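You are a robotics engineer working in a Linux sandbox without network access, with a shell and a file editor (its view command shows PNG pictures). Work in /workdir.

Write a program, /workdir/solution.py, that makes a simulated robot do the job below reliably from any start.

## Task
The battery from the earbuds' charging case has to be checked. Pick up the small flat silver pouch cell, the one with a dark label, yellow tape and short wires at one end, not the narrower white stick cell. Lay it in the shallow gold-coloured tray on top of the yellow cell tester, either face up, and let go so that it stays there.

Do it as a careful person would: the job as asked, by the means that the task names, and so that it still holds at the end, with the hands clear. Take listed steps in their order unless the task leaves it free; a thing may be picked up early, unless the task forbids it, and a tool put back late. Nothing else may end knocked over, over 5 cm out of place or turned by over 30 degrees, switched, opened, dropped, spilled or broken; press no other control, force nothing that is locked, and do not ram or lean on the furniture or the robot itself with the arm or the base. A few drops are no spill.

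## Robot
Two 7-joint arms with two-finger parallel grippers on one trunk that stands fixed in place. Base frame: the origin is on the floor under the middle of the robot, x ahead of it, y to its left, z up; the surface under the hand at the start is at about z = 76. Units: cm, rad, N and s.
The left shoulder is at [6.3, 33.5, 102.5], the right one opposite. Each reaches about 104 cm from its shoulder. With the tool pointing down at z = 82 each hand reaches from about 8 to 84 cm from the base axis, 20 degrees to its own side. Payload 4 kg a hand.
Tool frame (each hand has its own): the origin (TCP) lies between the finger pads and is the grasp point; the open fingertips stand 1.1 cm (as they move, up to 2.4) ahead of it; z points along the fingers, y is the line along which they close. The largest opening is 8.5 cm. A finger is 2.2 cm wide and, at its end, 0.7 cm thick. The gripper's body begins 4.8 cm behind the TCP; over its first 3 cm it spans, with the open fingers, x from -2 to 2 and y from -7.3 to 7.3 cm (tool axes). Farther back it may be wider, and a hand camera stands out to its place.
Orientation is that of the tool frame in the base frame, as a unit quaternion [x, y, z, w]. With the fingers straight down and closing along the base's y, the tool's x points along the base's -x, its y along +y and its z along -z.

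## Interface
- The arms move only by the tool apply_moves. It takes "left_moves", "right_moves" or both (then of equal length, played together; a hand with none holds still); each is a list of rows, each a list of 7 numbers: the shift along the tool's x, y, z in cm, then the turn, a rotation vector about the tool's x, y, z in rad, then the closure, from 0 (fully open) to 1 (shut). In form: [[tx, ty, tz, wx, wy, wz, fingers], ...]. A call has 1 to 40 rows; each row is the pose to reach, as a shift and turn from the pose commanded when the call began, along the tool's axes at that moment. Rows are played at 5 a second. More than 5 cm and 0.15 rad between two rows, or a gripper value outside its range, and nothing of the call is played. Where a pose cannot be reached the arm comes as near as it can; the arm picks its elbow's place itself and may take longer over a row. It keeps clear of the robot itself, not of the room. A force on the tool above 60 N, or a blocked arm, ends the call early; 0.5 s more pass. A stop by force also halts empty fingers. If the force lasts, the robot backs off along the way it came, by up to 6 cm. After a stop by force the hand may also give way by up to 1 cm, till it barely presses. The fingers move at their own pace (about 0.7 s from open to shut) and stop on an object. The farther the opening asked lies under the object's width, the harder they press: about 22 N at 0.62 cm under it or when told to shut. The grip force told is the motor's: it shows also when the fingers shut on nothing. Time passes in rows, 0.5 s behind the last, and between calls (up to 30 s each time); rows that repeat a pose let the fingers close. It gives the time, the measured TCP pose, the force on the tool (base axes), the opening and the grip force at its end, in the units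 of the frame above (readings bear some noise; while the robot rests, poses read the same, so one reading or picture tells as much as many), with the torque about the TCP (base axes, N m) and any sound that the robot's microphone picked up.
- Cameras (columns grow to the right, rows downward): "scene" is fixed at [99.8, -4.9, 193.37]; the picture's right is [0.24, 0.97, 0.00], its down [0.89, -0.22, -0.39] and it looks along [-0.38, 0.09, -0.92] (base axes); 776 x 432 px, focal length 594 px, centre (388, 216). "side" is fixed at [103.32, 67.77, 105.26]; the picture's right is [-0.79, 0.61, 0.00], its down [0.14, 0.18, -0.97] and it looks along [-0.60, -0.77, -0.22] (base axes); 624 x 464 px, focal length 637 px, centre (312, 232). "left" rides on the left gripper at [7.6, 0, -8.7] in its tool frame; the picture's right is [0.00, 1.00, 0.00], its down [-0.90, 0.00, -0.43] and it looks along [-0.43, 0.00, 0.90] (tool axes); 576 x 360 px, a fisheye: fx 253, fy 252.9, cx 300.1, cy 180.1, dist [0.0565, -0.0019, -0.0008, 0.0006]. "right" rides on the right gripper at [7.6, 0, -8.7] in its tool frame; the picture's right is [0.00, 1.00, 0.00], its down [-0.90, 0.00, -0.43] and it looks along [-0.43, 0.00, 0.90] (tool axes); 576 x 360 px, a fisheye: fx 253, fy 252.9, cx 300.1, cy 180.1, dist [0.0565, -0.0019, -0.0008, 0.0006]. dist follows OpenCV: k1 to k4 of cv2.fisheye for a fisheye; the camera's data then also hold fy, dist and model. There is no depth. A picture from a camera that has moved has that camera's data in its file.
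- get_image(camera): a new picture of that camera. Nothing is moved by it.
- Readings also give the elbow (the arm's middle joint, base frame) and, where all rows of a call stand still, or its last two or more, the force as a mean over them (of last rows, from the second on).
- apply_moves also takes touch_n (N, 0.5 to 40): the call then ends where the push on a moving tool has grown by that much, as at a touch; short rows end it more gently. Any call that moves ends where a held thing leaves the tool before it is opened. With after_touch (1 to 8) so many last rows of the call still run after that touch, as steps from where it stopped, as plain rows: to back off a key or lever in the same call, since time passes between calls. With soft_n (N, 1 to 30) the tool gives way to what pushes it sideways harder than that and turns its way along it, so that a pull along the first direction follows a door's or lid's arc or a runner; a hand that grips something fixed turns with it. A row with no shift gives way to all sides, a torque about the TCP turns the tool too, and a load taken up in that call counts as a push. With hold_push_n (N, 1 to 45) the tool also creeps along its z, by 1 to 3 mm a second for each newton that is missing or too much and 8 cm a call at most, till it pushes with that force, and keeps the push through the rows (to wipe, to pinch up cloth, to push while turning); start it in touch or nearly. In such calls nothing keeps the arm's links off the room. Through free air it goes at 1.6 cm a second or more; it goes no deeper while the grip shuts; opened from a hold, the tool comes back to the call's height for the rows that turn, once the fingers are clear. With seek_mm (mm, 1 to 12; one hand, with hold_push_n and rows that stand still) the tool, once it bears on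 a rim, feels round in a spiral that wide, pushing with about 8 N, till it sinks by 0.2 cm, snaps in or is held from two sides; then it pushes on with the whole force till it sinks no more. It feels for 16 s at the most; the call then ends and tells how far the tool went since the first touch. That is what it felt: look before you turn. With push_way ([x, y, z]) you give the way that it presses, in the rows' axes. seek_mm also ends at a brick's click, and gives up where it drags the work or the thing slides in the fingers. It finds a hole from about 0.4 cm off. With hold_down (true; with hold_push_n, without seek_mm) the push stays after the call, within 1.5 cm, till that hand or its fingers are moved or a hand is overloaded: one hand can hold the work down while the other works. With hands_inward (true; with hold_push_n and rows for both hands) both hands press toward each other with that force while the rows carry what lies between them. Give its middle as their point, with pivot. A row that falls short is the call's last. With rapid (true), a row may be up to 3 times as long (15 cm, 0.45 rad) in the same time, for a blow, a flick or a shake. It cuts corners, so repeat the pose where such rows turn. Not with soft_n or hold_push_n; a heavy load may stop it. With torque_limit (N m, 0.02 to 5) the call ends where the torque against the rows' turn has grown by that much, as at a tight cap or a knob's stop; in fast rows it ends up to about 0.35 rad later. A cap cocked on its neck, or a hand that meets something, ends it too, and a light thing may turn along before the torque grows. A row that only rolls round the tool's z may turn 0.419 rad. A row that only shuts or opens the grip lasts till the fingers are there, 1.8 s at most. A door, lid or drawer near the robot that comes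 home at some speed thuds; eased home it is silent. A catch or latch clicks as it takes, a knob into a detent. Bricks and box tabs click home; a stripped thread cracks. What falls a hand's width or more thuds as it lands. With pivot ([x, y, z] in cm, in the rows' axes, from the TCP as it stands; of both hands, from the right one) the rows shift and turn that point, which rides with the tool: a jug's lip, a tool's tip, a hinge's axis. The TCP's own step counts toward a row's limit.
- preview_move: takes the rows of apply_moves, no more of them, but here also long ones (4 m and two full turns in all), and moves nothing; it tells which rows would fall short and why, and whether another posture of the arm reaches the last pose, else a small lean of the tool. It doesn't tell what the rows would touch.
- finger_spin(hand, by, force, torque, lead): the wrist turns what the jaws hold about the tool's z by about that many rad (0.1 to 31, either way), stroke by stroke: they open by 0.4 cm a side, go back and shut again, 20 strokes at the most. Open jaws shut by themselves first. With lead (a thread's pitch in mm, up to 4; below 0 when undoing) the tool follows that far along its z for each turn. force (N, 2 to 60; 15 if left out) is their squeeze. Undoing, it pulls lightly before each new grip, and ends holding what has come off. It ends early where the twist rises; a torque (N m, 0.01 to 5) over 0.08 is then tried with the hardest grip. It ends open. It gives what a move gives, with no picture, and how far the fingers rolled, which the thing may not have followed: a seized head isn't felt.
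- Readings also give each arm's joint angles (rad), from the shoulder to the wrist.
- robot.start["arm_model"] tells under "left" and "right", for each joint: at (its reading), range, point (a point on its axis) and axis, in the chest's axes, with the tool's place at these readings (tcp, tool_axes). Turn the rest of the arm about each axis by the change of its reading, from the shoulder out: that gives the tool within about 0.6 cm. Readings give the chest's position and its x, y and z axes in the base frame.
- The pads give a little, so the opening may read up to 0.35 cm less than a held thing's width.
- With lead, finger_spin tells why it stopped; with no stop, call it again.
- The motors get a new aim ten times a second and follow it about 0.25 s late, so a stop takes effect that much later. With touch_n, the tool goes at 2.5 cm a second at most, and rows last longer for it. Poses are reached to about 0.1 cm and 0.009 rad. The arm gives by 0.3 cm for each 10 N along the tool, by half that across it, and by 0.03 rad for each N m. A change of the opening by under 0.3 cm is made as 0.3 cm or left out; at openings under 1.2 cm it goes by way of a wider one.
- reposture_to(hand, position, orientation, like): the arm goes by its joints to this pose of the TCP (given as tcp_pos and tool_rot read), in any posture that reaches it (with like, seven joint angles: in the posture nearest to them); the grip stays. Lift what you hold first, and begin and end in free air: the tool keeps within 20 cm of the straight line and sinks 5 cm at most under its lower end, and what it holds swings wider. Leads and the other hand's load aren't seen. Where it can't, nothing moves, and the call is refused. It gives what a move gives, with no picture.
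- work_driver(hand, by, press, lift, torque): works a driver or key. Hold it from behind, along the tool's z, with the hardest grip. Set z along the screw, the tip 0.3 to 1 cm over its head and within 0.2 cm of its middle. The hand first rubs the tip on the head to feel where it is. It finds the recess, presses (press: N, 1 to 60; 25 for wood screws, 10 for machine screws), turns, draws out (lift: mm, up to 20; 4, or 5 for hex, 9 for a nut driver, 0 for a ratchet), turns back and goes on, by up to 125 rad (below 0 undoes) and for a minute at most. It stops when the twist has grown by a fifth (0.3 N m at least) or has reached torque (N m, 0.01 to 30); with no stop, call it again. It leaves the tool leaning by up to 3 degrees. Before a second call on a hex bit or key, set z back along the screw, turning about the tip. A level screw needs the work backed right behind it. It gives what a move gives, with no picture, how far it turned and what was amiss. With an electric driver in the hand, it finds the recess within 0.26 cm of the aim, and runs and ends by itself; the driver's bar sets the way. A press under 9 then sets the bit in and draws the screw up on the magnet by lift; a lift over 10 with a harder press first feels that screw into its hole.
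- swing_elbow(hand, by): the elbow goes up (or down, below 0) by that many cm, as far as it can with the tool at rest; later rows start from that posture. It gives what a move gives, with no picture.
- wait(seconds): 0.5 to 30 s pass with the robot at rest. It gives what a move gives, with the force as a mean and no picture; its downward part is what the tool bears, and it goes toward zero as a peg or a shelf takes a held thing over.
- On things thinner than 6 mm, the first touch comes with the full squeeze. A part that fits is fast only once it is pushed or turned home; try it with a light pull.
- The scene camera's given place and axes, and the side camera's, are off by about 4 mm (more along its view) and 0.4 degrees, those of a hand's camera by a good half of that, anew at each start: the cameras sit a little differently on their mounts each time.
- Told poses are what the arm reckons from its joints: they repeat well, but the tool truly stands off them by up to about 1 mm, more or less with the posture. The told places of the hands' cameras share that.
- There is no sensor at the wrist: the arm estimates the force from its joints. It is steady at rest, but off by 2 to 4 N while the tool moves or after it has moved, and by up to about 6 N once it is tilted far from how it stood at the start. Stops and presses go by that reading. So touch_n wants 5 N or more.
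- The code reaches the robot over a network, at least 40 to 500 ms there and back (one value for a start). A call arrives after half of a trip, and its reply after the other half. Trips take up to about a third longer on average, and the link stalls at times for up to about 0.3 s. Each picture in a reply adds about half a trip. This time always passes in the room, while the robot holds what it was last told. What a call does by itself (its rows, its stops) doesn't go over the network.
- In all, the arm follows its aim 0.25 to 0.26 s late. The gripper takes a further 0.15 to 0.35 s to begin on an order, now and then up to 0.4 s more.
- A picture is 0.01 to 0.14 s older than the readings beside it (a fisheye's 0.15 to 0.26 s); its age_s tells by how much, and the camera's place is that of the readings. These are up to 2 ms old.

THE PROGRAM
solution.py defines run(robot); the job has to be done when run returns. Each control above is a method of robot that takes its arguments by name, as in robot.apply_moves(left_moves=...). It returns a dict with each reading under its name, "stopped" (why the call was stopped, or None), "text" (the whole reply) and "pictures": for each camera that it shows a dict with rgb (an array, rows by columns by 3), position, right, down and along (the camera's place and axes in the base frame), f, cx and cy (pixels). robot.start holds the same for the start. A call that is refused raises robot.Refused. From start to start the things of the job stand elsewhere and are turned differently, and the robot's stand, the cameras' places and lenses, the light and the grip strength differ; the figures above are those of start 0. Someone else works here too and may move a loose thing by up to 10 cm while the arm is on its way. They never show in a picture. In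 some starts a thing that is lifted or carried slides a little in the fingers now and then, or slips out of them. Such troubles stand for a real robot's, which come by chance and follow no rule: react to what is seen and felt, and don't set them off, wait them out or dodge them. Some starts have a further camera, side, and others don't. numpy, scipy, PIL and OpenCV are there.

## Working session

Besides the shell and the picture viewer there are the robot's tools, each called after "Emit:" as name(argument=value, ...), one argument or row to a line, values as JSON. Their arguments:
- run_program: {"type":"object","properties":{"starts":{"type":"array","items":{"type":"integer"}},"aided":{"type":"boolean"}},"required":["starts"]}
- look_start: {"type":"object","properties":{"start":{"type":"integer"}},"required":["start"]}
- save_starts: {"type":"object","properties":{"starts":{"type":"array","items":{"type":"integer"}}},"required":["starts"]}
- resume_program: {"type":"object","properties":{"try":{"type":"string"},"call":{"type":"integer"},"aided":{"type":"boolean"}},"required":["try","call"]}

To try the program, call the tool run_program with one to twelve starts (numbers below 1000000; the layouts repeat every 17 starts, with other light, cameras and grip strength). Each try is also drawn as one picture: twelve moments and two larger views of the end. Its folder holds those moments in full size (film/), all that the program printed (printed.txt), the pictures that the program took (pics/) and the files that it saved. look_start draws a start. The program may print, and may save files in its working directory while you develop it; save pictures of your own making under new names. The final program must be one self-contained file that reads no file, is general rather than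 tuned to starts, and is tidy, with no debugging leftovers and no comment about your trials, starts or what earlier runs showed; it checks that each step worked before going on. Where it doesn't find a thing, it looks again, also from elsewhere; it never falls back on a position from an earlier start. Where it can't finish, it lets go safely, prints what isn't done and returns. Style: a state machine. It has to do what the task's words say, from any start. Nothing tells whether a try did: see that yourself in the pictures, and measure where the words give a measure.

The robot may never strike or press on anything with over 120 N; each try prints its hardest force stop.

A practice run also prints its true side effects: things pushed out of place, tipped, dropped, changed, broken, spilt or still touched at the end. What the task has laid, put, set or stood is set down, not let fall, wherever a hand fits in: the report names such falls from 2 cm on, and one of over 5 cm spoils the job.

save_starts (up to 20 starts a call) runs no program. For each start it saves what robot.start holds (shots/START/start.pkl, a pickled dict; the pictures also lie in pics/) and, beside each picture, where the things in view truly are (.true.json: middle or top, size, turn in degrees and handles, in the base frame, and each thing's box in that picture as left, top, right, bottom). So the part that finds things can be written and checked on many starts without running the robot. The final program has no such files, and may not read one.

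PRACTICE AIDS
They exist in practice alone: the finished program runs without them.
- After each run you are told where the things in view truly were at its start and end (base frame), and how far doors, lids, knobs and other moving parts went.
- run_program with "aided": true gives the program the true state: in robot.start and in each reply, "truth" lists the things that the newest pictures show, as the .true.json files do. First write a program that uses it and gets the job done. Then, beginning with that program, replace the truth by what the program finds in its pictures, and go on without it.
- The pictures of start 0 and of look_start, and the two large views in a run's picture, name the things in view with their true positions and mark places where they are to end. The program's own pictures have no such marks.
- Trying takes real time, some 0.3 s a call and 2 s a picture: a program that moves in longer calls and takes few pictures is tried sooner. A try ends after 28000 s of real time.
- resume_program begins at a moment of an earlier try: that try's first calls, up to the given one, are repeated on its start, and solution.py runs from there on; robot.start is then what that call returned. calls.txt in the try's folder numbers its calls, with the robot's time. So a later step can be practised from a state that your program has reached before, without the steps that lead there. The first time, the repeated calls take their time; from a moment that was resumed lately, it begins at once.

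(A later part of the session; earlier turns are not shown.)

View /workdir/dev/m1.png

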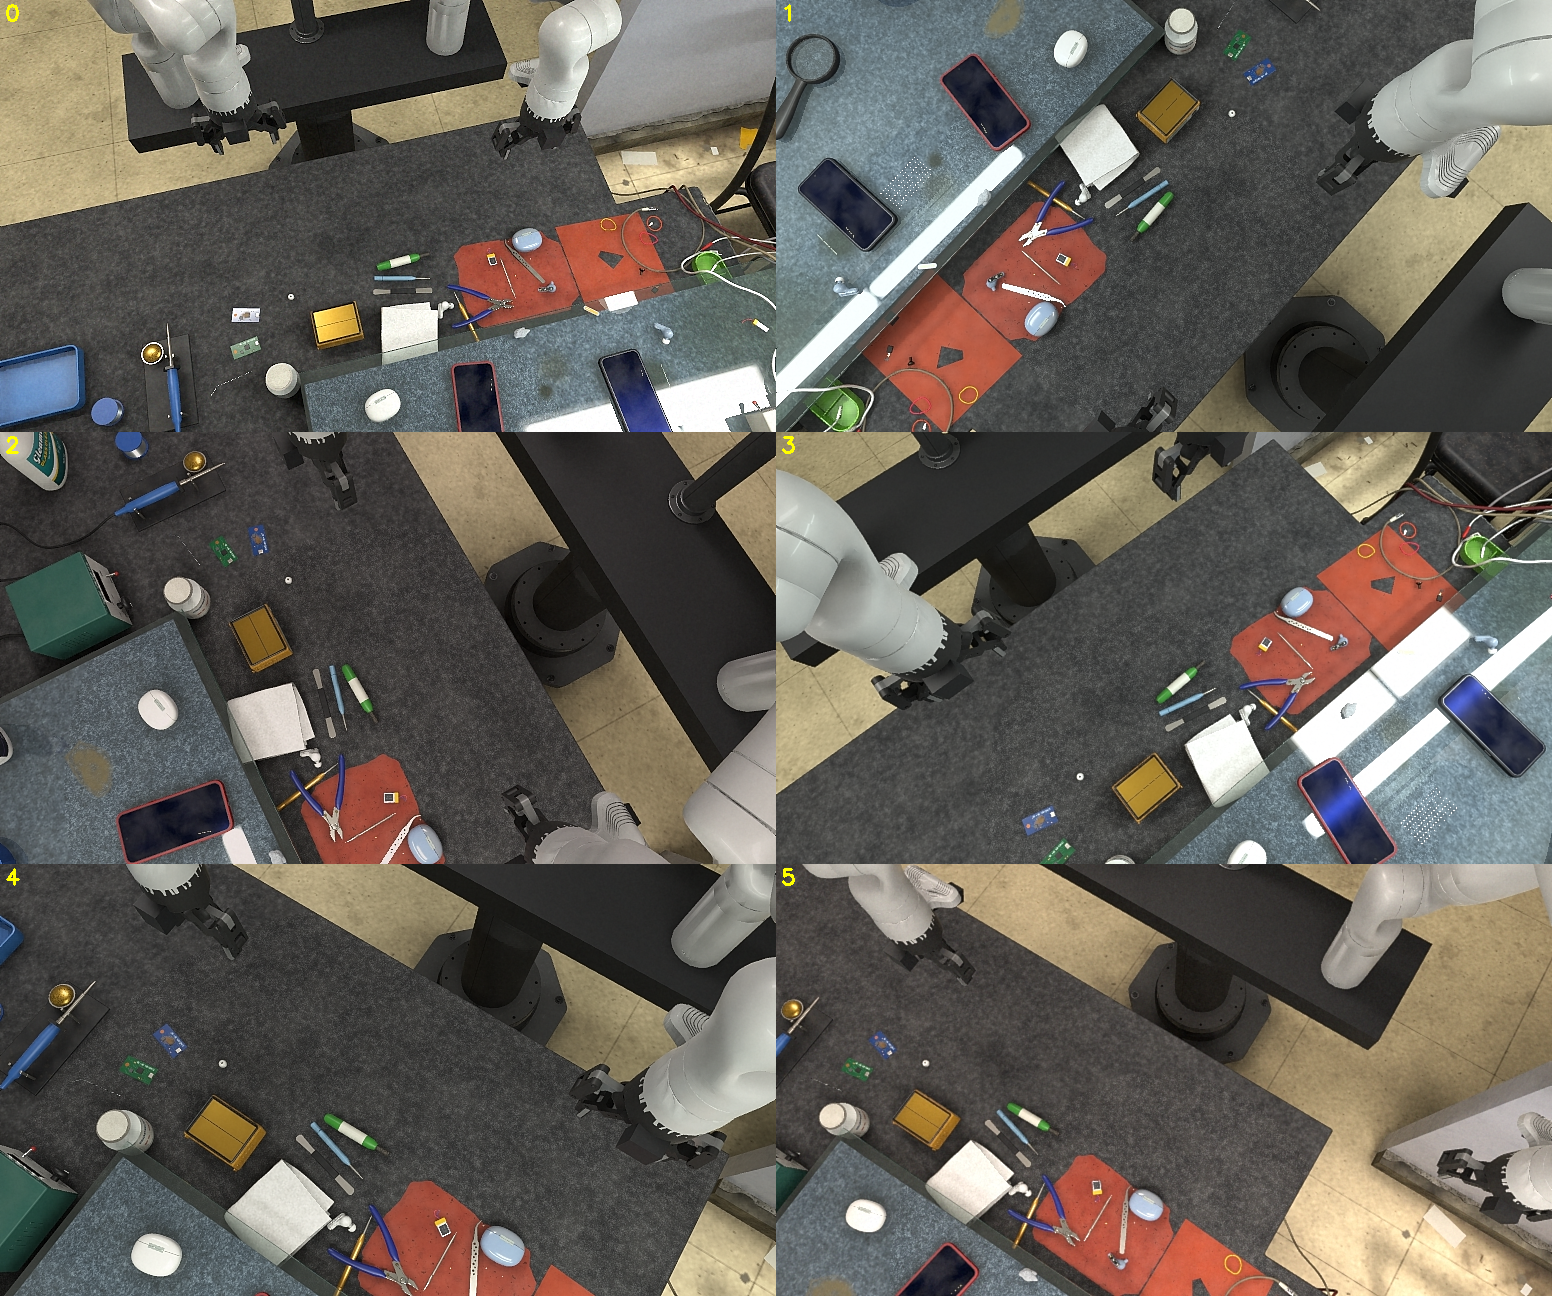

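View /workdir/dev/m2.png

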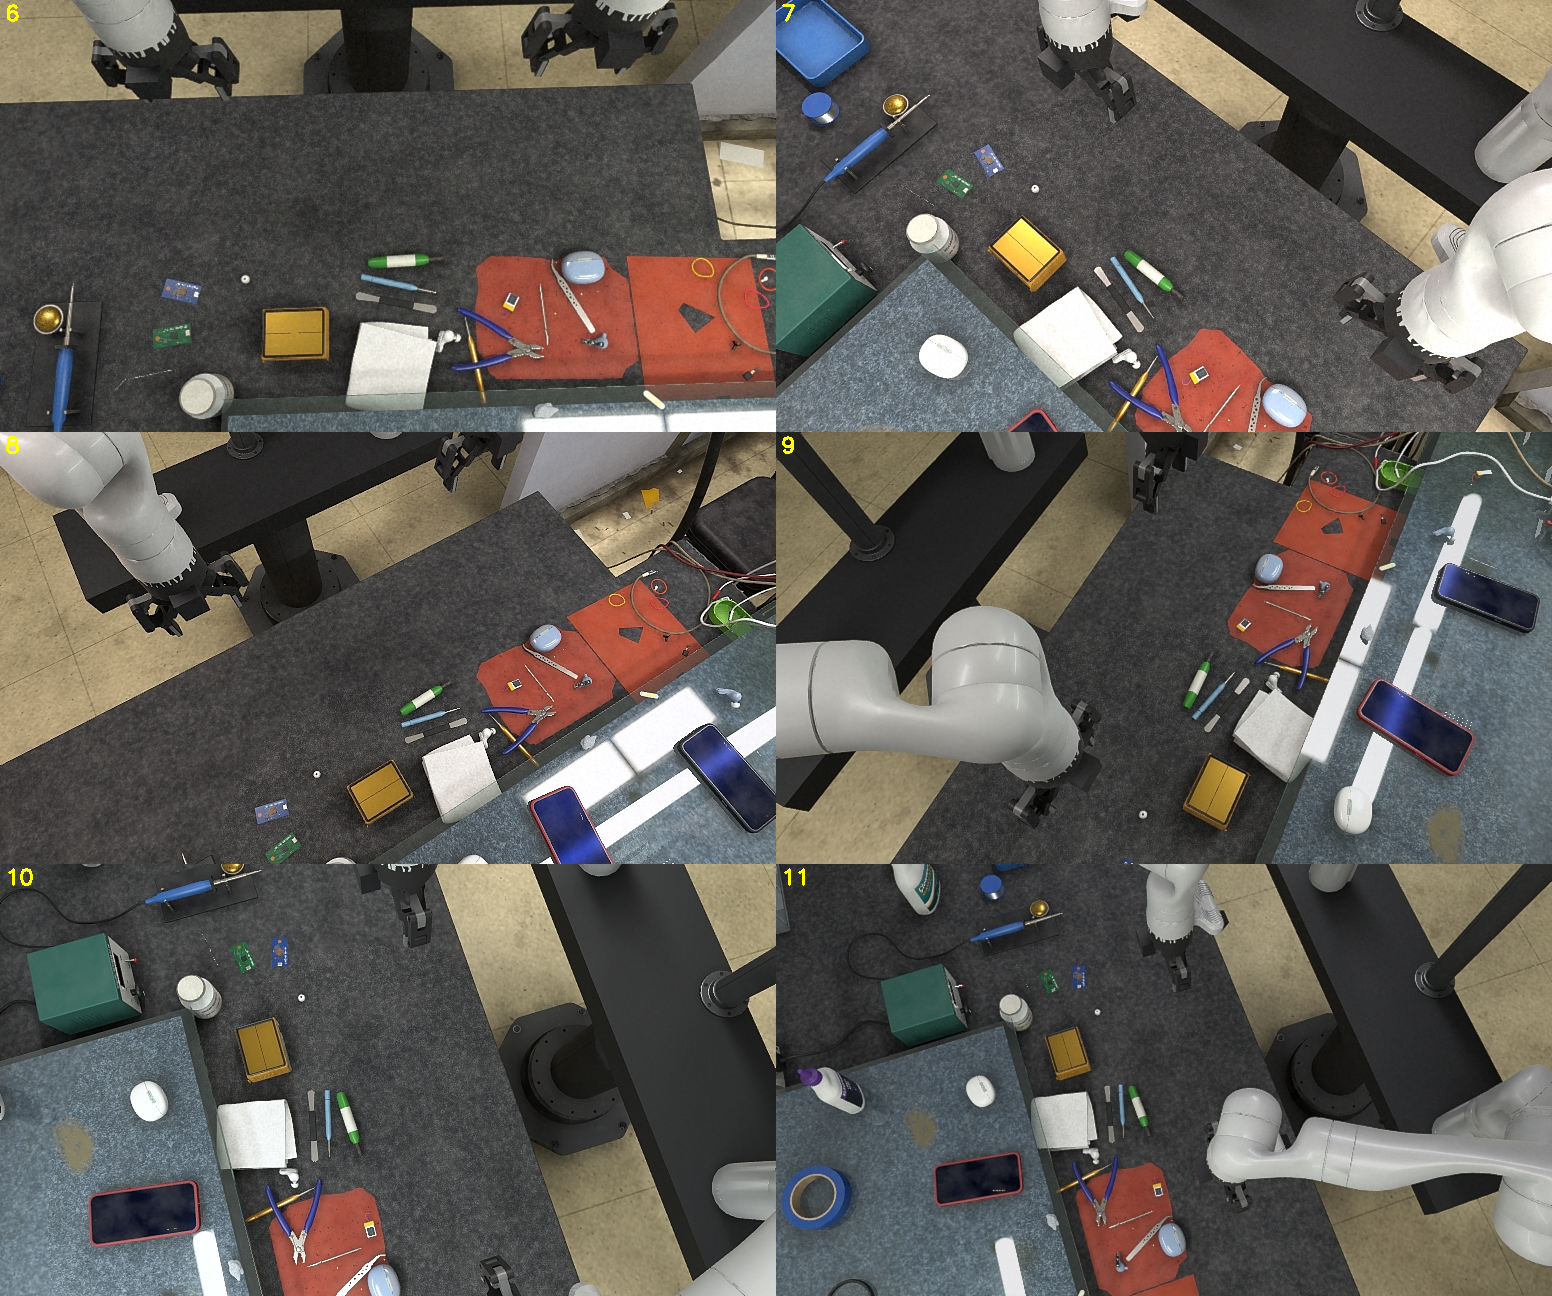

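View /workdir/dev/m3.png

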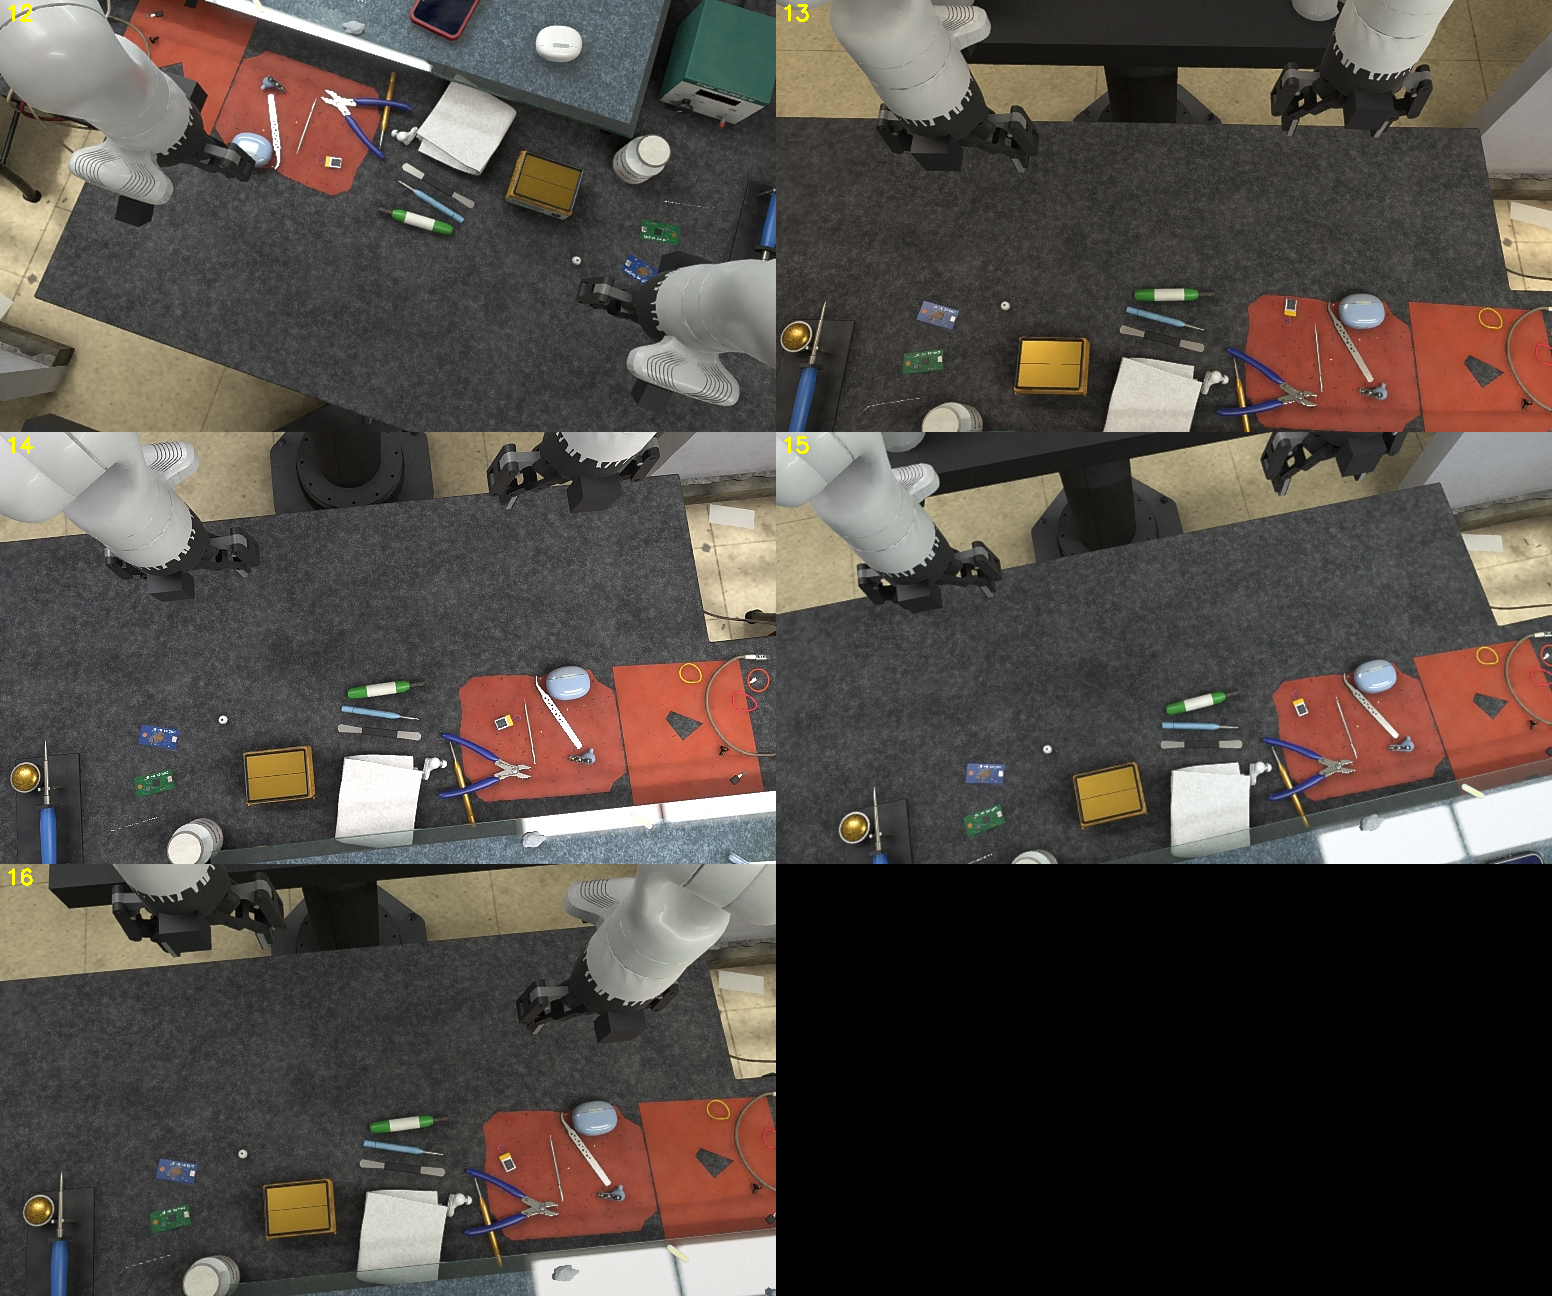

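```bash
cd /workdir; cat > dev/geo.py <<'E'
import numpy as np, cv2, pickle, json, glob
def project(p, P):
    P=np.asarray(P,float); d=P-np.asarray(p['position'])
    x=d@np.asarray(p['right']); y=d@np.asarray(p['down']); z=d@np.asarray(p['along'])
    if p.get('model')=='fisheye':
        r=np.hypot(x,y); th=np.arctan2(r,z); k=p['dist']; t2=th*th
        td=th*(1+t2*(k[0]+t2*(k[1]+t2*(k[2]+t2*k[3]))))
        s=td/np.maximum(r,1e-9)
        return np.stack([p['cx']+p['f']*x*s,p['cy']+p['fy']*y*s],-1)
    return np.stack([p['cx']+p['f']*x/z,p['cy']+p.get('fy',p['f'])*y/z],-1)
def load(s):
    d=pickle.load(open(f'/workdir/shots/{s}/start.pkl','rb')); T={}
    for f in glob.glob(f'/workdir/shots/{s}/pics/*.true.json'):
        for t in json.load(open(f))['things']: T[t['name']]=t
    return d,T
def ortho(p,c,half,res,z):
    n=int(2*half/res); a=(np.arange(n)-(n-1)/2)*res
    X=c[0]-a[:,None]+0*a[None,:]; Y=c[1]-a[None,:]+0*a[:,None]
    uv=project(p,np.stack([X,Y,np.full_like(X,z)],-1)).astype(np.float32)
    return cv2.remap(p['rgb'],uv[...,0],uv[...,1],cv2.INTER_CUBIC)
E
cat > dev/z.py <<'E'
from geo import *
rows=[]
for cam in ['scene','left','side']:
  for blk in (range(0,8),range(8,16)):
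    r=[]
    for s in blk:
        d,T=load(s); p=d['pictures'][cam]; c=T['pouch cell']['centre']
        u,v=project(p,c); h=24
        r.append(cv2.resize(cv2.getRectSubPix(p['rgb'],(2*h,2*h),(float(u),float(v))),None,fx=4,fy=4,interpolation=cv2.INTER_CUBIC))
    rows.append(np.hstack(r))
cv2.imwrite('z.png',np.vstack(rows)[:,:,::-1])
E
cd dev; python3 z.py; python3 - <<'E'
from geo import *
import collections
A=collections.OrderedDict()
for s in range(17):
    d,T=load(s); o=np.array(T['cell tester tray']['top'])-[71.5,-8,80.7]
    for k,t in T.items():
        c=t.get('centre') or t.get('top')
        A.setdefault(k,[]).append((np.array(c)-o,t.get('size'),t.get('yaw'),t.get('foot_top_z')))
for k,v in A.items():
    C=np.array([x[0] for x in v]); print(k,len(v),C.min(0).round(1),C.max(0).round(1),v[0][1],sorted(set(x[2] for x in v if x[2] is not None))[::4],v[0][3])
E
```

```text
pouch cell 17 [62.5 20.9 76.4] [68.3 26.2 76.4] [3.8, 1.6, 0.5] [-172.0, -106.0, -73.0, 39.0, 180.0] [76.1, 76.7]
cell tester tray 17 [71.5 -8.  80.7] [71.5 -8.  80.7] [8.0, 6.0] [-90.0] None
blue charging case lid 16 [61.4 34.3 77.4] [61.4 34.3 77.4] None [] None
earbud charging case 16 [63.8 34.4 77.4] [63.8 34.4 77.4] [6.0, 2.6, 3.2] [93.0] [76.1, 78.7]
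tweezer leaf 16 [67.8 32.7 76.5] [67.8 32.7 76.5] None [] None
tweezers 16 [67.  32.5 76.2] [67.  32.5 76.2] [12.0, 1.2, 0.1] [-152.0] [76.1, 76.2]
steel prying pick 16 [69.5 28.2 76.3] [69.5 28.2 76.3] [9.6, 0.4, 0.3] [1.0] [76.1, 76.5]
torn rubber mat 14 [69.8 29.7 76.1] [69.8 29.7 76.1] [23.3, 18.4, 0.2] [-90.0] [76.0, 76.1]
earbud circuit board 7 [74.  34.6 77.3] [74.1 34.6 77.3] [2.6, 0.5, 0.2] [75.0] [76.6, 77.9]
opened earbud 5 [73.6 35.2 76.7] [73.6 35.2 76.7] [3.4, 2.2, 1.8] [75.0] [75.0, 78.4]
pliers handle 10 [71.5 20.6 76.5] [71.5 20.6 76.5] None [] None
earbud stem cover 2 [81.7 38.8 85.1] [81.7 38.9 85.1] [3.1, 0.8, 0.2] [48.0] [85.0, 85.1]
rubber band 7 [63.2 52.  76.1] [66.3 63.1 76.4] None [] None
cotton wad 2 [82.6 24.5 85.4] [82.6 24.5 85.4] None [] None
silicone ear tip 17 [ 63.  -16.   76.3] [72.6 15.1 76.5] [1.2, 1.0, 1.2] [-98.0] [75.6, 77.0]
nipper pliers 2 [75.7 20.8 76.8] [75.7 20.8 76.8] [13.0, 5.6, 0.7] [-101.0] [76.0, 77.7]
cell test button 12 [ 68.  -10.9  78.4] [ 68.  -10.9  78.4] None [] None
charging circuit board 14 [ 64.5 -26.5  76.2] [ 71.  -25.5  76.2] [5.5, 2.8, 0.4] [-104.0] [76.0, 76.4]
cell tester 14 [71.5 -8.  78.6] [71.5 -8.  78.6] [9.0, 7.0, 5.2] [-90.0] [76.0, 81.2]
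cleaning brush 12 [61.   8.1 76.7] [61.   8.1 76.7] [11.2, 1.7, 1.5] [-88.0] [76.0, 77.5]
precision screwdriver 10 [64.6  6.9 76.4] [64.6  6.9 76.4] [11.4, 0.9, 0.8] [76.0] [76.0, 76.8]
metal spudger 4 [67.2  6.4 76.2] [67.2  6.5 76.2] [12.1, 1.2, 0.4] [-102.0] [76.0, 76.4]
alcohol dispenser 6 [ 79.5 -20.   79.9] [ 79.5 -20.   79.9] [5.8, 5.8, 7.9] [-90.0] [76.0, 83.9]
length of solder wire 1 [ 77.1 -30.2  76. ] [ 77.1 -30.2  76. ] [8.5, 1.3, 0.1] [-80.0] [76.0, 76.1]
braided usb plug 1 [62.1 63.3 76.3] [62.1 63.3 76.3] [1.1, 0.6, 3.3] [-6.0] [76.0, 76.6]
braided usb cable 1 [64.2 63.5 74. ] [64.2 63.5 74. ] None [] None
cleaning cloth 1 [76.9  5.4 77.2] [76.9  5.4 77.2] None [] None
white earbud 2 [73.2 13.6 76.7] [73.2 13.6 76.7] [3.4, 2.2, 1.8] [162.0] [75.3, 78.2]
```

View /workdir/dev/z.png

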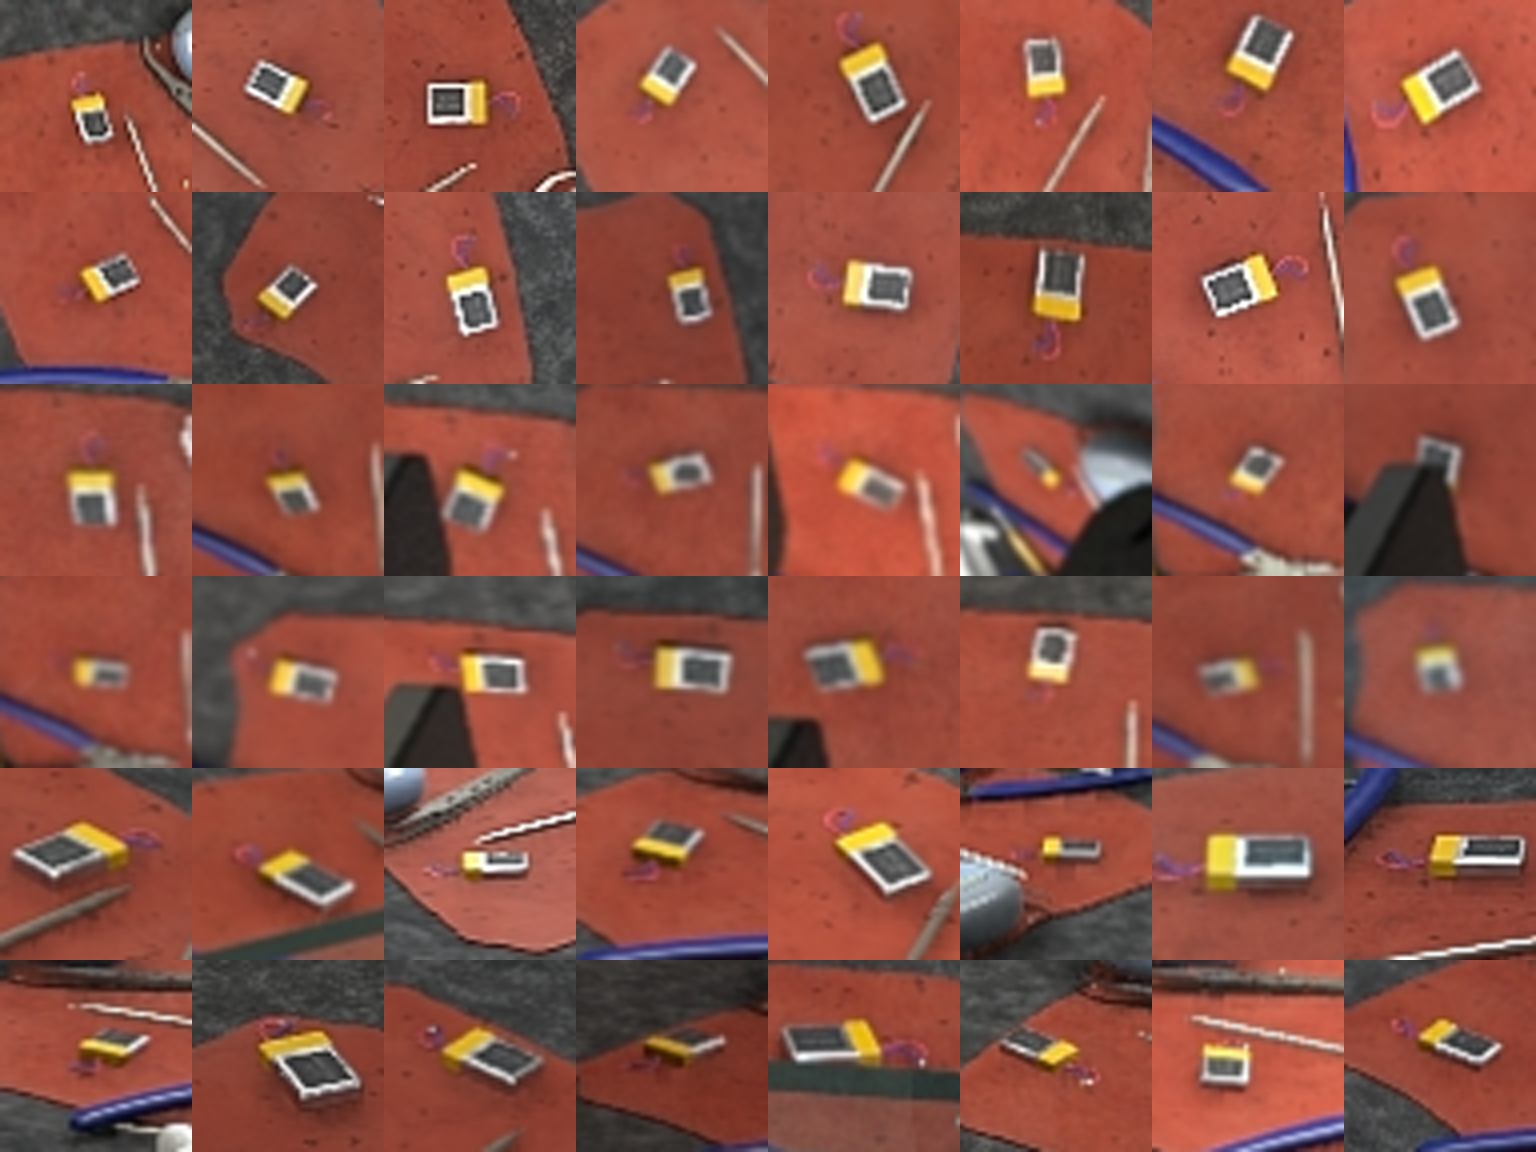

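```bash
cd /workdir; python3 - <<'E'
import sys; sys.path.insert(0,'dev')
from geo import *
for s in range(17):
    d,T=load(s); print(s,d['left_joint angles'],d['right_joint angles'],d['left_tool_rot'],d['right_tool_rot'])
E
cat > solution.py <<'E'
import numpy as np, pickle
from scipy.spatial.transform import Rotation as Rot

def frame(head, tilt):
    h=np.array([np.cos(head),np.sin(head),0]); up=np.array([0,0,1.])
    z=np.sin(tilt)*h-np.cos(tilt)*up; x=np.cos(tilt)*h+np.sin(tilt)*up
    return np.column_stack([x,np.cross(z,x),z])

class A:
    def __init__(s,robot): s.r=robot; s.st=robot.start; s.n=0; s.g={'left':0,'right':0}
    def pose(s,h): return np.array(s.st[h+'_tcp_pos']),Rot.from_quat(s.st[h+'_tool_rot']).as_matrix()
    def go(s,h,p,R,g=None,step=3.,**kw):
        p0,R0=s.pose(h)
        if g is not None: s.g[h]=g
        d=R0.T@(p-p0); w=Rot.from_matrix(R0.T@R).as_rotvec()
        n=int(max(1,np.ceil(np.linalg.norm(d)/step),np.ceil(np.linalg.norm(w)/0.14)))
        rows=[[*(d*k/n),*(w*k/n),s.g[h]] for k in range(1,n+1)]
        rows=[[float(x) for x in r] for r in rows]
        s.st=s.r.apply_moves(**{h+'_moves':rows},**kw)
        p1,R1=s.pose(h)
        print('go',h,p.round(2),'err',(p1-p).round(2),round(Rot.from_matrix(R1.T@R).magnitude(),3),s.st['stopped'],s.st[h+'_force'],s.st[h+'_grip_width'],s.st[h+'_joint angles'],list(s.st.get('pictures',{})),s.st['t'])
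        return s.st
    def shot(s,c):
        r=s.r.get_image(camera=c)
        pickle.dump((r,{k:v for k,v in s.st.items() if k!='pictures'}),open(f'shot{s.n:02d}_{c}.pkl','wb')); s.n+=1
        return r

def run(robot):
    a=A(robot)
    T={t['name']:t for t in robot.start['truth']}
    c=T['pouch cell']; yaw=np.radians(c['yaw']); ax=np.array([np.cos(yaw),np.sin(yaw),0])
    body=np.array(c['centre'])-0.65*ax
    tray=np.array(T['cell tester tray']['top'])
    p,R=a.pose('right')
    a.go('right',np.array([38,-42,102.]),R)
    print(a.st['text'])
    p,R=a.pose('left')
    a.go('left',p,frame(np.pi/2,0))
    head=yaw if np.cos(yaw)>0 else yaw-np.pi*np.sign(yaw)
    R=frame(head,np.radians(25))
    def tcp(tip,R): return tip-2.4*R[:,2]-1.1*(-R[:,0])
    tip=body.copy(); tip[2]=76.1
    a.go('left',tcp(tip+[0,0,14],R),R); r=a.shot('left'); print(r.keys(), r['text'])
    a.go('left',tcp(tip+[0,0,7],R),R,1.0); robot.wait(seconds=1);a.shot('left')
    a.go('left',tcp(tip+[0,0,3],R),R,1-2.4/8.5); robot.wait(seconds=1);a.shot('left'); a.shot('side')
    a.go('left',tcp(tip+[0,0,1],R),R); a.shot('left')
    a.go('left',tcp(tip+[0,0,-0.8],R),R,step=0.2,touch_n=5); print(a.st['text']); a.shot('left'); a.shot('side')
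    print(robot.wait(seconds=1)['text'])
    p,_=a.pose('left')
    a.go('left',p+[0,0,0.15],R)
    p,_=a.pose('left')
    a.go('left',p,R,1.0); print(a.st['text']); a.shot('left'); a.shot('side')
    a.go('left',p+[0,0,3],R,step=1); a.shot('left'); a.shot('side')
    a.go('left',p+[-5,0,8],R)
    d=tray-np.array([6.3,33.5,0]); R=frame(np.arctan2(d[1],d[0]),np.radians(28))
    a.go('left',tcp(tray+[0,0,6],R),R); a.shot('left'); a.shot('scene')
    a.go('left',tcp(tray+[0,0,1.5],R),R); a.shot('left'); a.shot('side')
    a.go('left',tcp(tray+[0,0,-0.8],R),R,step=0.2,touch_n=5); print(a.st['text']); a.shot('left'); a.shot('side')
    p,_=a.pose('left')
    a.go('left',p+[0,0,0.1],R)
    p,_=a.pose('left')
    a.go('left',p,R,1-2.6/8.5); a.shot('left')
    a.go('left',p+[0,0,6],R); a.shot('left'); a.shot('side')
E
```

```text
0 [0.501, 0.494, 0.794, 1.454, -0.354, 1.339, -2.827] [-0.127, 0.337, -0.773, 1.534, 0.237, 1.367, 2.475] [0.001, 1.0, 0.001, 0.001] [0.001, 1.0, 0.0, 0.0]
1 [-0.337, 0.405, -0.716, 1.614, 0.278, 1.227, 2.71] [-0.187, 0.524, -0.84, 1.333, 0.384, 1.45, 2.512] [0.001, 1.0, 0.0, 0.0] [0.0, 1.0, 0.0, 0.0]
2 [0.543, 0.62, 0.887, 1.48, -0.492, 1.274, -2.742] [-0.33, 0.7, -0.911, 1.393, 0.553, 1.314, 2.538] [0.002, 1.0, 0.0, 0.001] [0.0, 1.0, 0.0, 0.0]
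3 [-0.463, 0.494, -1.03, 1.503, 0.428, 1.386, 2.55] [-0.054, 0.538, -0.703, 1.3, 0.34, 1.424, 2.513] [0.001, 1.0, 0.001, 0.0] [0.0, 1.0, 0.0, 0.0]
4 [0.625, 0.52, 0.937, 1.513, -0.426, 1.323, -2.787] [-0.37, 0.759, -0.969, 1.374, 0.625, 1.328, 2.527] [0.0, 1.0, 0.0, 0.0] [0.0, 1.0, 0.0, 0.0]
5 [-0.642, 0.45, 0.15, 1.52, -0.07, 1.175, -2.337] [-0.391, 0.698, -0.988, 1.51, 0.599, 1.258, 2.466] [0.0, 1.0, 0.001, 0.001] [0.0, 1.0, 0.0, 0.0]
6 [-0.25, 0.431, -0.744, 1.429, 0.293, 1.393, 2.642] [-0.351, 0.497, -0.885, 1.545, 0.394, 1.285, 2.557] [0.001, 1.0, 0.0, 0.001] [0.0, 1.0, 0.001, 0.001]
7 [-0.621, 0.852, -1.377, 1.422, 0.834, 1.524, 2.433] [-0.091, 0.609, -0.742, 1.461, 0.422, 1.236, 2.438] [0.001, 1.0, 0.001, 0.002] [0.001, 1.0, 0.0, 0.0]
8 [-0.246, 0.396, -0.646, 1.529, 0.243, 1.299, 2.714] [-0.335, 0.496, -0.88, 1.515, 0.389, 1.311, 2.553] [0.001, 1.0, 0.0, 0.0] [0.002, 1.0, 0.0, 0.001]
9 [-0.134, 0.494, -0.67, 1.456, 0.311, 1.302, 2.583] [-0.267, 0.801, -0.941, 1.3, 0.639, 1.346, 2.482] [0.001, 1.0, 0.0, -0.001] [0.001, 1.0, 0.0, 0.0]
10 [0.559, 0.569, 0.946, 1.463, -0.464, 1.347, -2.726] [-0.171, 0.529, -0.834, 1.321, 0.386, 1.456, 2.506] [0.0, 1.0, 0.0, 0.0] [0.001, 1.0, 0.0, 0.0]
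11 [-0.401, 0.74, -0.976, 1.389, 0.614, 1.33, 2.548] [0.138, 0.618, -0.576, 1.248, 0.332, 1.365, 2.447] [0.0, 1.0, 0.001, 0.0] [0.001, 1.0, -0.001, 0.002]
12 [-0.522, 0.866, -1.283, 1.4, 0.826, 1.466, 2.409] [-0.321, 0.728, -0.932, 1.429, 0.592, 1.278, 2.484] [-0.001, 1.0, 0.0, 0.001] [0.0, 1.0, 0.001, 0.001]
13 [-0.272, 0.384, -0.67, 1.501, 0.241, 1.342, 2.724] [0.033, 0.567, -0.641, 1.274, 0.332, 1.405, 2.492] [0.0, 1.0, 0.0, 0.0] [-0.001, 1.0, 0.0, 0.0]
14 [-0.365, 0.517, -1.007, 1.398, 0.435, 1.461, 2.513] [-0.098, 0.592, -0.75, 1.436, 0.408, 1.272, 2.454] [0.001, 1.0, 0.0, 0.0] [0.001, 1.0, 0.0, 0.0]
15 [-0.435, 0.483, -1.018, 1.442, 0.41, 1.442, 2.559] [-0.309, 0.583, -0.918, 1.566, 0.483, 1.232, 2.45] [0.0, 1.0, 0.0, 0.0] [-0.001, 1.0, 0.0, 0.001]
16 [-0.461, 0.745, -1.164, 1.368, 0.679, 1.456, 2.47] [0.162, 0.384, -0.534, 1.414, 0.195, 1.395, 2.443] [0.0, 1.0, 0.0, 0.0] [0.0, 1.0, 0.001, 0.001]
```

Emit:
run_program(
  starts=[0],
  aided=true,
)

```text
start 0: the program ran to its end; ended at 36 s after 40 calls; force stops 0; side effects: none; picture: runs/002_start0/film.png
truly, at the start (base frame, cm): pouch cell middle [64.5, 26.2, 76.4], turned 180.0 degrees; cell tester tray top [71.5, -8.0, 80.7], turned -90.0 degrees; blue charging case lid middle [61.4, 34.3, 77.4], turned to -0.0 degrees (shut 0.0, open 105.0); earbud charging case middle [63.8, 34.4, 77.4], turned 93.0 degrees; tweezer leaf middle [67.8, 32.7, 76.5], turned to 3.0 degrees (shut 0.0, open 3.0); tweezers middle [67.0, 32.5, 76.2], turned -152.0 degrees; steel prying pick middle [69.5, 28.2, 76.3], turned 1.0 degrees; torn rubber mat middle [69.8, 29.7, 76.1], turned -90.0 degrees; earbud circuit board middle [74.0, 34.6, 77.3], turned 75.0 degrees; opened earbud middle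 [73.6, 35.2, 76.7], turned 75.0 degrees; pliers handle middle [71.5, 20.6, 76.5], turned to -0.0 degrees (shut 0.0, open 25.0); earbud stem cover middle [81.7, 38.9, 85.1], turned 48.0 degrees; rubber band middle [63.2, 53.6, 76.3]; cotton wad middle [82.6, 24.5, 85.4]; silicone ear tip middle [63.0, -16.0, 76.3], turned -98.0 degrees; nipper pliers middle [75.7, 20.8, 76.8], turned -101.0 degrees
truly, at the end (base frame, cm): pouch cell middle [71.0, -7.6, 81.0], turned 147.0 degrees; cell tester tray top [71.5, -8.0, 80.7], turned -90.0 degrees; cell tester middle [71.5, -8.0, 78.6], turned -90.0 degrees; white charging case lid middle [87.4, -3.4, 86.3], turned to -0.0 degrees (shut 0.0, open 105.0); silicone ear tip middle [63.0, -16.0, 76.3], turned -98.0 degrees; alcohol dispenser middle [79.5, -20.0, 79.9], turned -90.0 degrees; cleaning cloth middle [76.9, 5.4, 77.2], its own corners [[73.3, 12.0, 76.3], [72.8, 11.4, 76.9], [71.1, 10.9, 77.2], [73.3, 12.0, 78.0]], 28% lying open; earbud charging case middle [89.7, -2.8, 86.3], turned 104.0 degrees; metal spudger middle [67.2, 6.5, 76.2], turned -102.0 degrees; precision screwdriver middle [64.6, 6.9, 76.4], turned 76.0 degrees; cleaning brush middle [61.0, 8.1, 76.7], turned -88.0 degrees; charging circuit board middle [71.0, -26.5, 76.2], turned -82.0 degrees; charging circuit board middle [64.5, -25.5, 76.2], turned -104.0 degrees; white earbud middle [73.2, 13.6, 76.7], turned 162.0 degrees; soldering heat dial middle [89.4, -24.2, 79.3], turned to 0.0 degrees (shut 0.0, open 270.0); silicone ear tip middle [72.6, 15.1, 76.5], turned 162.0 degrees
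truly, parts that move: blue charging case lid turns from 0 (shut) to 105 (open) degrees: -0 at the start, -0 to -0 on the way, -0 at the end; tweezer leaf turns from 0 (shut) to 3 (open) degrees: 3 at the start, 3 to 3 on the way, 3 at the end; pliers handle turns from 0 (shut) to 25 (open) degrees: -0 at the start, -0 to -0 on the way, -0 at the end; white charging case lid turns from 0 (shut) to 105 (open) degrees: -0 at the start, -0 to -0 on the way, -0 at the end; soldering heat dial turns from 0 (shut) to 270 (open) degrees: 0 at the start, 0 to 0 on the way, 0 at the end
t_joint angles: [-1.3, 0.309, -1.292, 1.824, 0.312, 1.244, 3.06]
right_elbow: [8.31, -45.0, 142.79]
left joints allow a turn about the tool's z of: [4.363, -4.014]
chest position: [0.0, -0.02, 102.49]
chest axes: [[1.0, 0.0, 0.0], [0.0, 1.0, 0.0], [0.0, 0.0, 1.0]]
go left [65.12 26.17 81.96] err [ 0.    0.07 -0.02] 0.005 None [-0.4, 1.3, -4.0] 1.61 [0.178, 0.698, 0.052, 1.777, 0.112, 0.236, -0.253] [] 23.8
go left [60.12 26.17 86.96] err [-0.05 -0.05 -0.03] 0.006 None [-0.8, 0.0, -2.0] 1.61 [0.202, 0.525, 0.061, 1.911, 0.117, 0.278, -0.258] [] 25.2
go left [71.37 -7.92 89.34] err [ 0.02  0.12 -0.05] 0.002 None [-1.0, 1.2, -2.0] 1.61 [0.496, 0.922, -0.138, 1.03, 0.159, 0.71, -0.077] [] 28.3
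go left [71.37 -7.92 84.84] err [ 0.02 -0.08 -0.06] 0.003 None [-0.2, 1.7, 1.3] 1.61 [0.501, 0.972, -0.126, 1.073, 0.164, 0.613, -0.089] [] 29.5
go left [71.37 -7.92 82.54] err [0.05 0.01 0.93] 0.002 stopped in row 11 (left hand): the force on the tool changed by as much as was asked; the commanded pose now lies on the row's line, as far along as the tool got [-1.0, 1.1, -1.2] 1.61 [0.501, 0.99, -0.124, 1.082, 0.164, 0.59, -0.089] [] 32.6
t: 32.6
left_tcp_pos: [71.42, -7.91, 83.47]
left_tool_rot: [0.931, -0.272, 0.232, 0.068]
left_force: [-1.0, 1.1, -1.2]
left_ft_torque: [-0.14, -0.16, 0.06]
left_grip_width: 1.61
left_grasp_force: 21.9
left_joint angles: [0.501, 0.99, -0.124, 1.082, 0.164, 0.59, -0.089]
left_elbow: [37.09, 16.6, 125.69]
right_tcp_pos: [38.01, -41.98, 101.92]
right_tool_rot: [0.001, 1.0, 0.0, 0.0]
right_force: [0.4, 1.1, 3.4]
right_ft_torque: [-0.09, -0.06, -0.01]
right_grip_width: 8.5
right_grasp_force: 0.1
right_joint angles: [-1.3, 0.309, -1.292, 1.824, 0.312, 1.244, 3.06]
right_elbow: [8.31, -45.0, 142.81]
left joints allow a turn about the tool's z of: [3.665, -3.665]
chest position: [0.0, -0.02, 102.49]
chest axes: [[1.0, 0.0, 0.0], [0.0, 1.0, 0.0], [0.0, 0.0, 1.0]]
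stopped in row 11 (left hand): the force on the tool changed by as much as was asked; the commanded pose now lies on the row's line, as far along as the tool got
go left [71.42 -7.91 83.57] err [-0.01 -0.04 -0.01] 0.007 None [-0.5, 0.9, -0.2] 1.61 [0.506, 0.988, -0.117, 1.082, 0.164, 0.59, -0.101] [] 33.6
go left [71.41 -7.95 83.56] err [0.02 0.02 0.01] 0.002 None [-1.0, -1.3, -1.2] 2.59 [0.501, 0.988, -0.124, 1.082, 0.164, 0.59, -0.089] [] 34.9
go left [71.41 -7.95 89.56] err [-0.02  0.03  0.  ] 0.001 None [-0.2, 0.0, 0.4] 2.59 [0.497, 0.92, -0.136, 1.023, 0.154, 0.719, -0.077] [] 36.0
```

```bash
cd /workdir; ls runs/002_start0 runs/002_start0/pics | head -60; grep -E "^go|dict_keys" runs/002_start0/printed.txt | cut -c1-330; cat runs/002_start0/calls.txt | cut -c1-120 | head -12
```

```text
runs/002_start0:
calls.txt
film
film.png
pics
printed.txt
shot00_left.pkl
shot01_left.pkl
shot02_left.pkl
shot03_side.pkl
shot04_left.pkl
shot05_left.pkl
shot06_side.pkl
shot07_left.pkl
shot08_side.pkl
shot09_left.pkl
shot10_side.pkl
shot11_left.pkl
shot12_scene.pkl
shot13_left.pkl
shot14_side.pkl
shot15_left.pkl
shot16_side.pkl
shot17_left.pkl
shot18_left.pkl
shot19_side.pkl
solution.py

runs/002_start0/pics:
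000_left.json
000_left.png
000_right.json
000_right.png
000_scene.json
000_scene.png
000_side.json
000_side.png
005_left.json
005_left.png
009_left.json
009_left.png
012_left.json
012_left.png
013_side.json
013_side.png
015_left.json
015_left.png
018_left.json
018_left.png
019_side.json
019_side.png
023_left.json
023_left.png
024_side.json
024_side.png
027_left.json
027_left.png
028_side.json
028_side.png
031_left.json
go right [ 38. -42. 102.] err [ 0.   -0.02 -0.07] 0.004 None [0.6, 1.1, 0.9] 8.5 [-1.309, 0.311, -1.297, 1.824, 0.311, 1.244, 3.063] [] 2.5
go left [ 53.49  32.74 100.99] err [ 0.   -0.05  0.06] 0.006 None [-0.1, 1.1, -3.1] 8.5 [0.276, 0.436, 0.419, 1.443, -0.182, 1.3, -1.408] [] 5.5
go left [65.13 26.2  92.74] err [ 0.08  0.11 -0.08] 0.004 None [-0.9, 2.2, -2.0] 8.5 [0.152, 0.524, 0.016, 1.663, 0.106, 0.529, -0.222] [] 8.5
dict_keys(['stopped', 'text', 'taken', 'truth', 'pictures']) taken
go left [65.13 26.2  85.74] err [-0.07  0.02 -0.01] 0.004 None [0.3, 1.0, -0.6] 0.0 [0.168, 0.627, 0.037, 1.756, 0.115, 0.325, -0.246] [] 10.3
go left [65.13 26.2  81.74] err [-0.    0.05  0.06] 0.007 None [0.3, 2.8, -1.9] 2.42 [0.188, 0.702, 0.065, 1.778, 0.119, 0.23, -0.26] [] 13.5
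go left [65.13 26.2  79.74] err [ 0.14 -0.09  0.01] 0.006 None [0.4, 0.8, -1.1] 2.42 [0.182, 0.744, 0.058, 1.777, 0.115, 0.197, -0.26] [] 16.1
go left [65.13 26.2  77.94] err [-0.02 -0.07  0.89] 0.005 stopped in row 9 (left hand): the force on the tool changed by as much as was asked; the commanded pose now lies on the row's line, as far along as the tool got [-1.6, 0.8, -1.6] 2.42 [0.18, 0.759, 0.058, 1.791, 0.119, 0.162, -0.255] [] 18.5
go left [65.11 26.13 78.98] err [ 0.01  0.04 -0.02] 0.006 None [-0.7, 0.7, -2.3] 2.42 [0.178, 0.757, 0.056, 1.791, 0.119, 0.162, -0.255] [] 21.1
go left [65.12 26.17 78.96] err [-0.01 -0.02  0.01] 0.007 None [0.0, -0.6, -1.2] 1.61 [0.201, 0.757, 0.079, 1.792, 0.115, 0.162, -0.269] [] 22.4
go left [65.12 26.17 81.96] err [ 0.    0.07 -0.02] 0.005 None [-0.4, 1.3, -4.0] 1.61 [0.178, 0.698, 0.052, 1.777, 0.112, 0.236, -0.253] [] 23.8
go left [60.12 26.17 86.96] err [-0.05 -0.05 -0.03] 0.006 None [-0.8, 0.0, -2.0] 1.61 [0.202, 0.525, 0.061, 1.911, 0.117, 0.278, -0.258] [] 25.2
go left [71.37 -7.92 89.34] err [ 0.02  0.12 -0.05] 0.002 None [-1.0, 1.2, -2.0] 1.61 [0.496, 0.922, -0.138, 1.03, 0.159, 0.71, -0.077] [] 28.3
go left [71.37 -7.92 84.84] err [ 0.02 -0.08 -0.06] 0.003 None [-0.2, 1.7, 1.3] 1.61 [0.501, 0.972, -0.126, 1.073, 0.164, 0.613, -0.089] [] 29.5
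go left [71.37 -7.92 82.54] err [0.05 0.01 0.93] 0.002 stopped in row 11 (left hand): the force on the tool changed by as much as was asked; the commanded pose now lies on the row's line, as far along as the tool got [-1.0, 1.1, -1.2] 1.61 [0.501, 0.99, -0.124, 1.082, 0.164, 0.59, -0.089] [] 32.6
go left [71.42 -7.91 83.57] err [-0.01 -0.04 -0.01] 0.007 None [-0.5, 0.9, -0.2] 1.61 [0.506, 0.988, -0.117, 1.082, 0.164, 0.59, -0.101] [] 33.6
go left [71.41 -7.95 83.56] err [0.02 0.02 0.01] 0.002 None [-1.0, -1.3, -1.2] 2.59 [0.501, 0.988, -0.124, 1.082, 0.164, 0.59, -0.089] [] 34.9
go left [71.41 -7.95 89.56] err [-0.02  0.03  0.  ] 0.001 None [-0.2, 0.0, 0.4] 2.59 [0.497, 0.92, -0.136, 1.023, 0.154, 0.719, -0.077] [] 36.0
1 2.5 s apply_moves
2 5.5 s apply_moves
3 8.5 s apply_moves
4 8.6 s get_image
5 10.3 s apply_moves
6 11.9 s wait
7 11.9 s get_image
8 13.5 s apply_moves
9 15.1 s wait
10 15.1 s get_image
11 15.2 s get_image
12 16.1 s apply_moves
```

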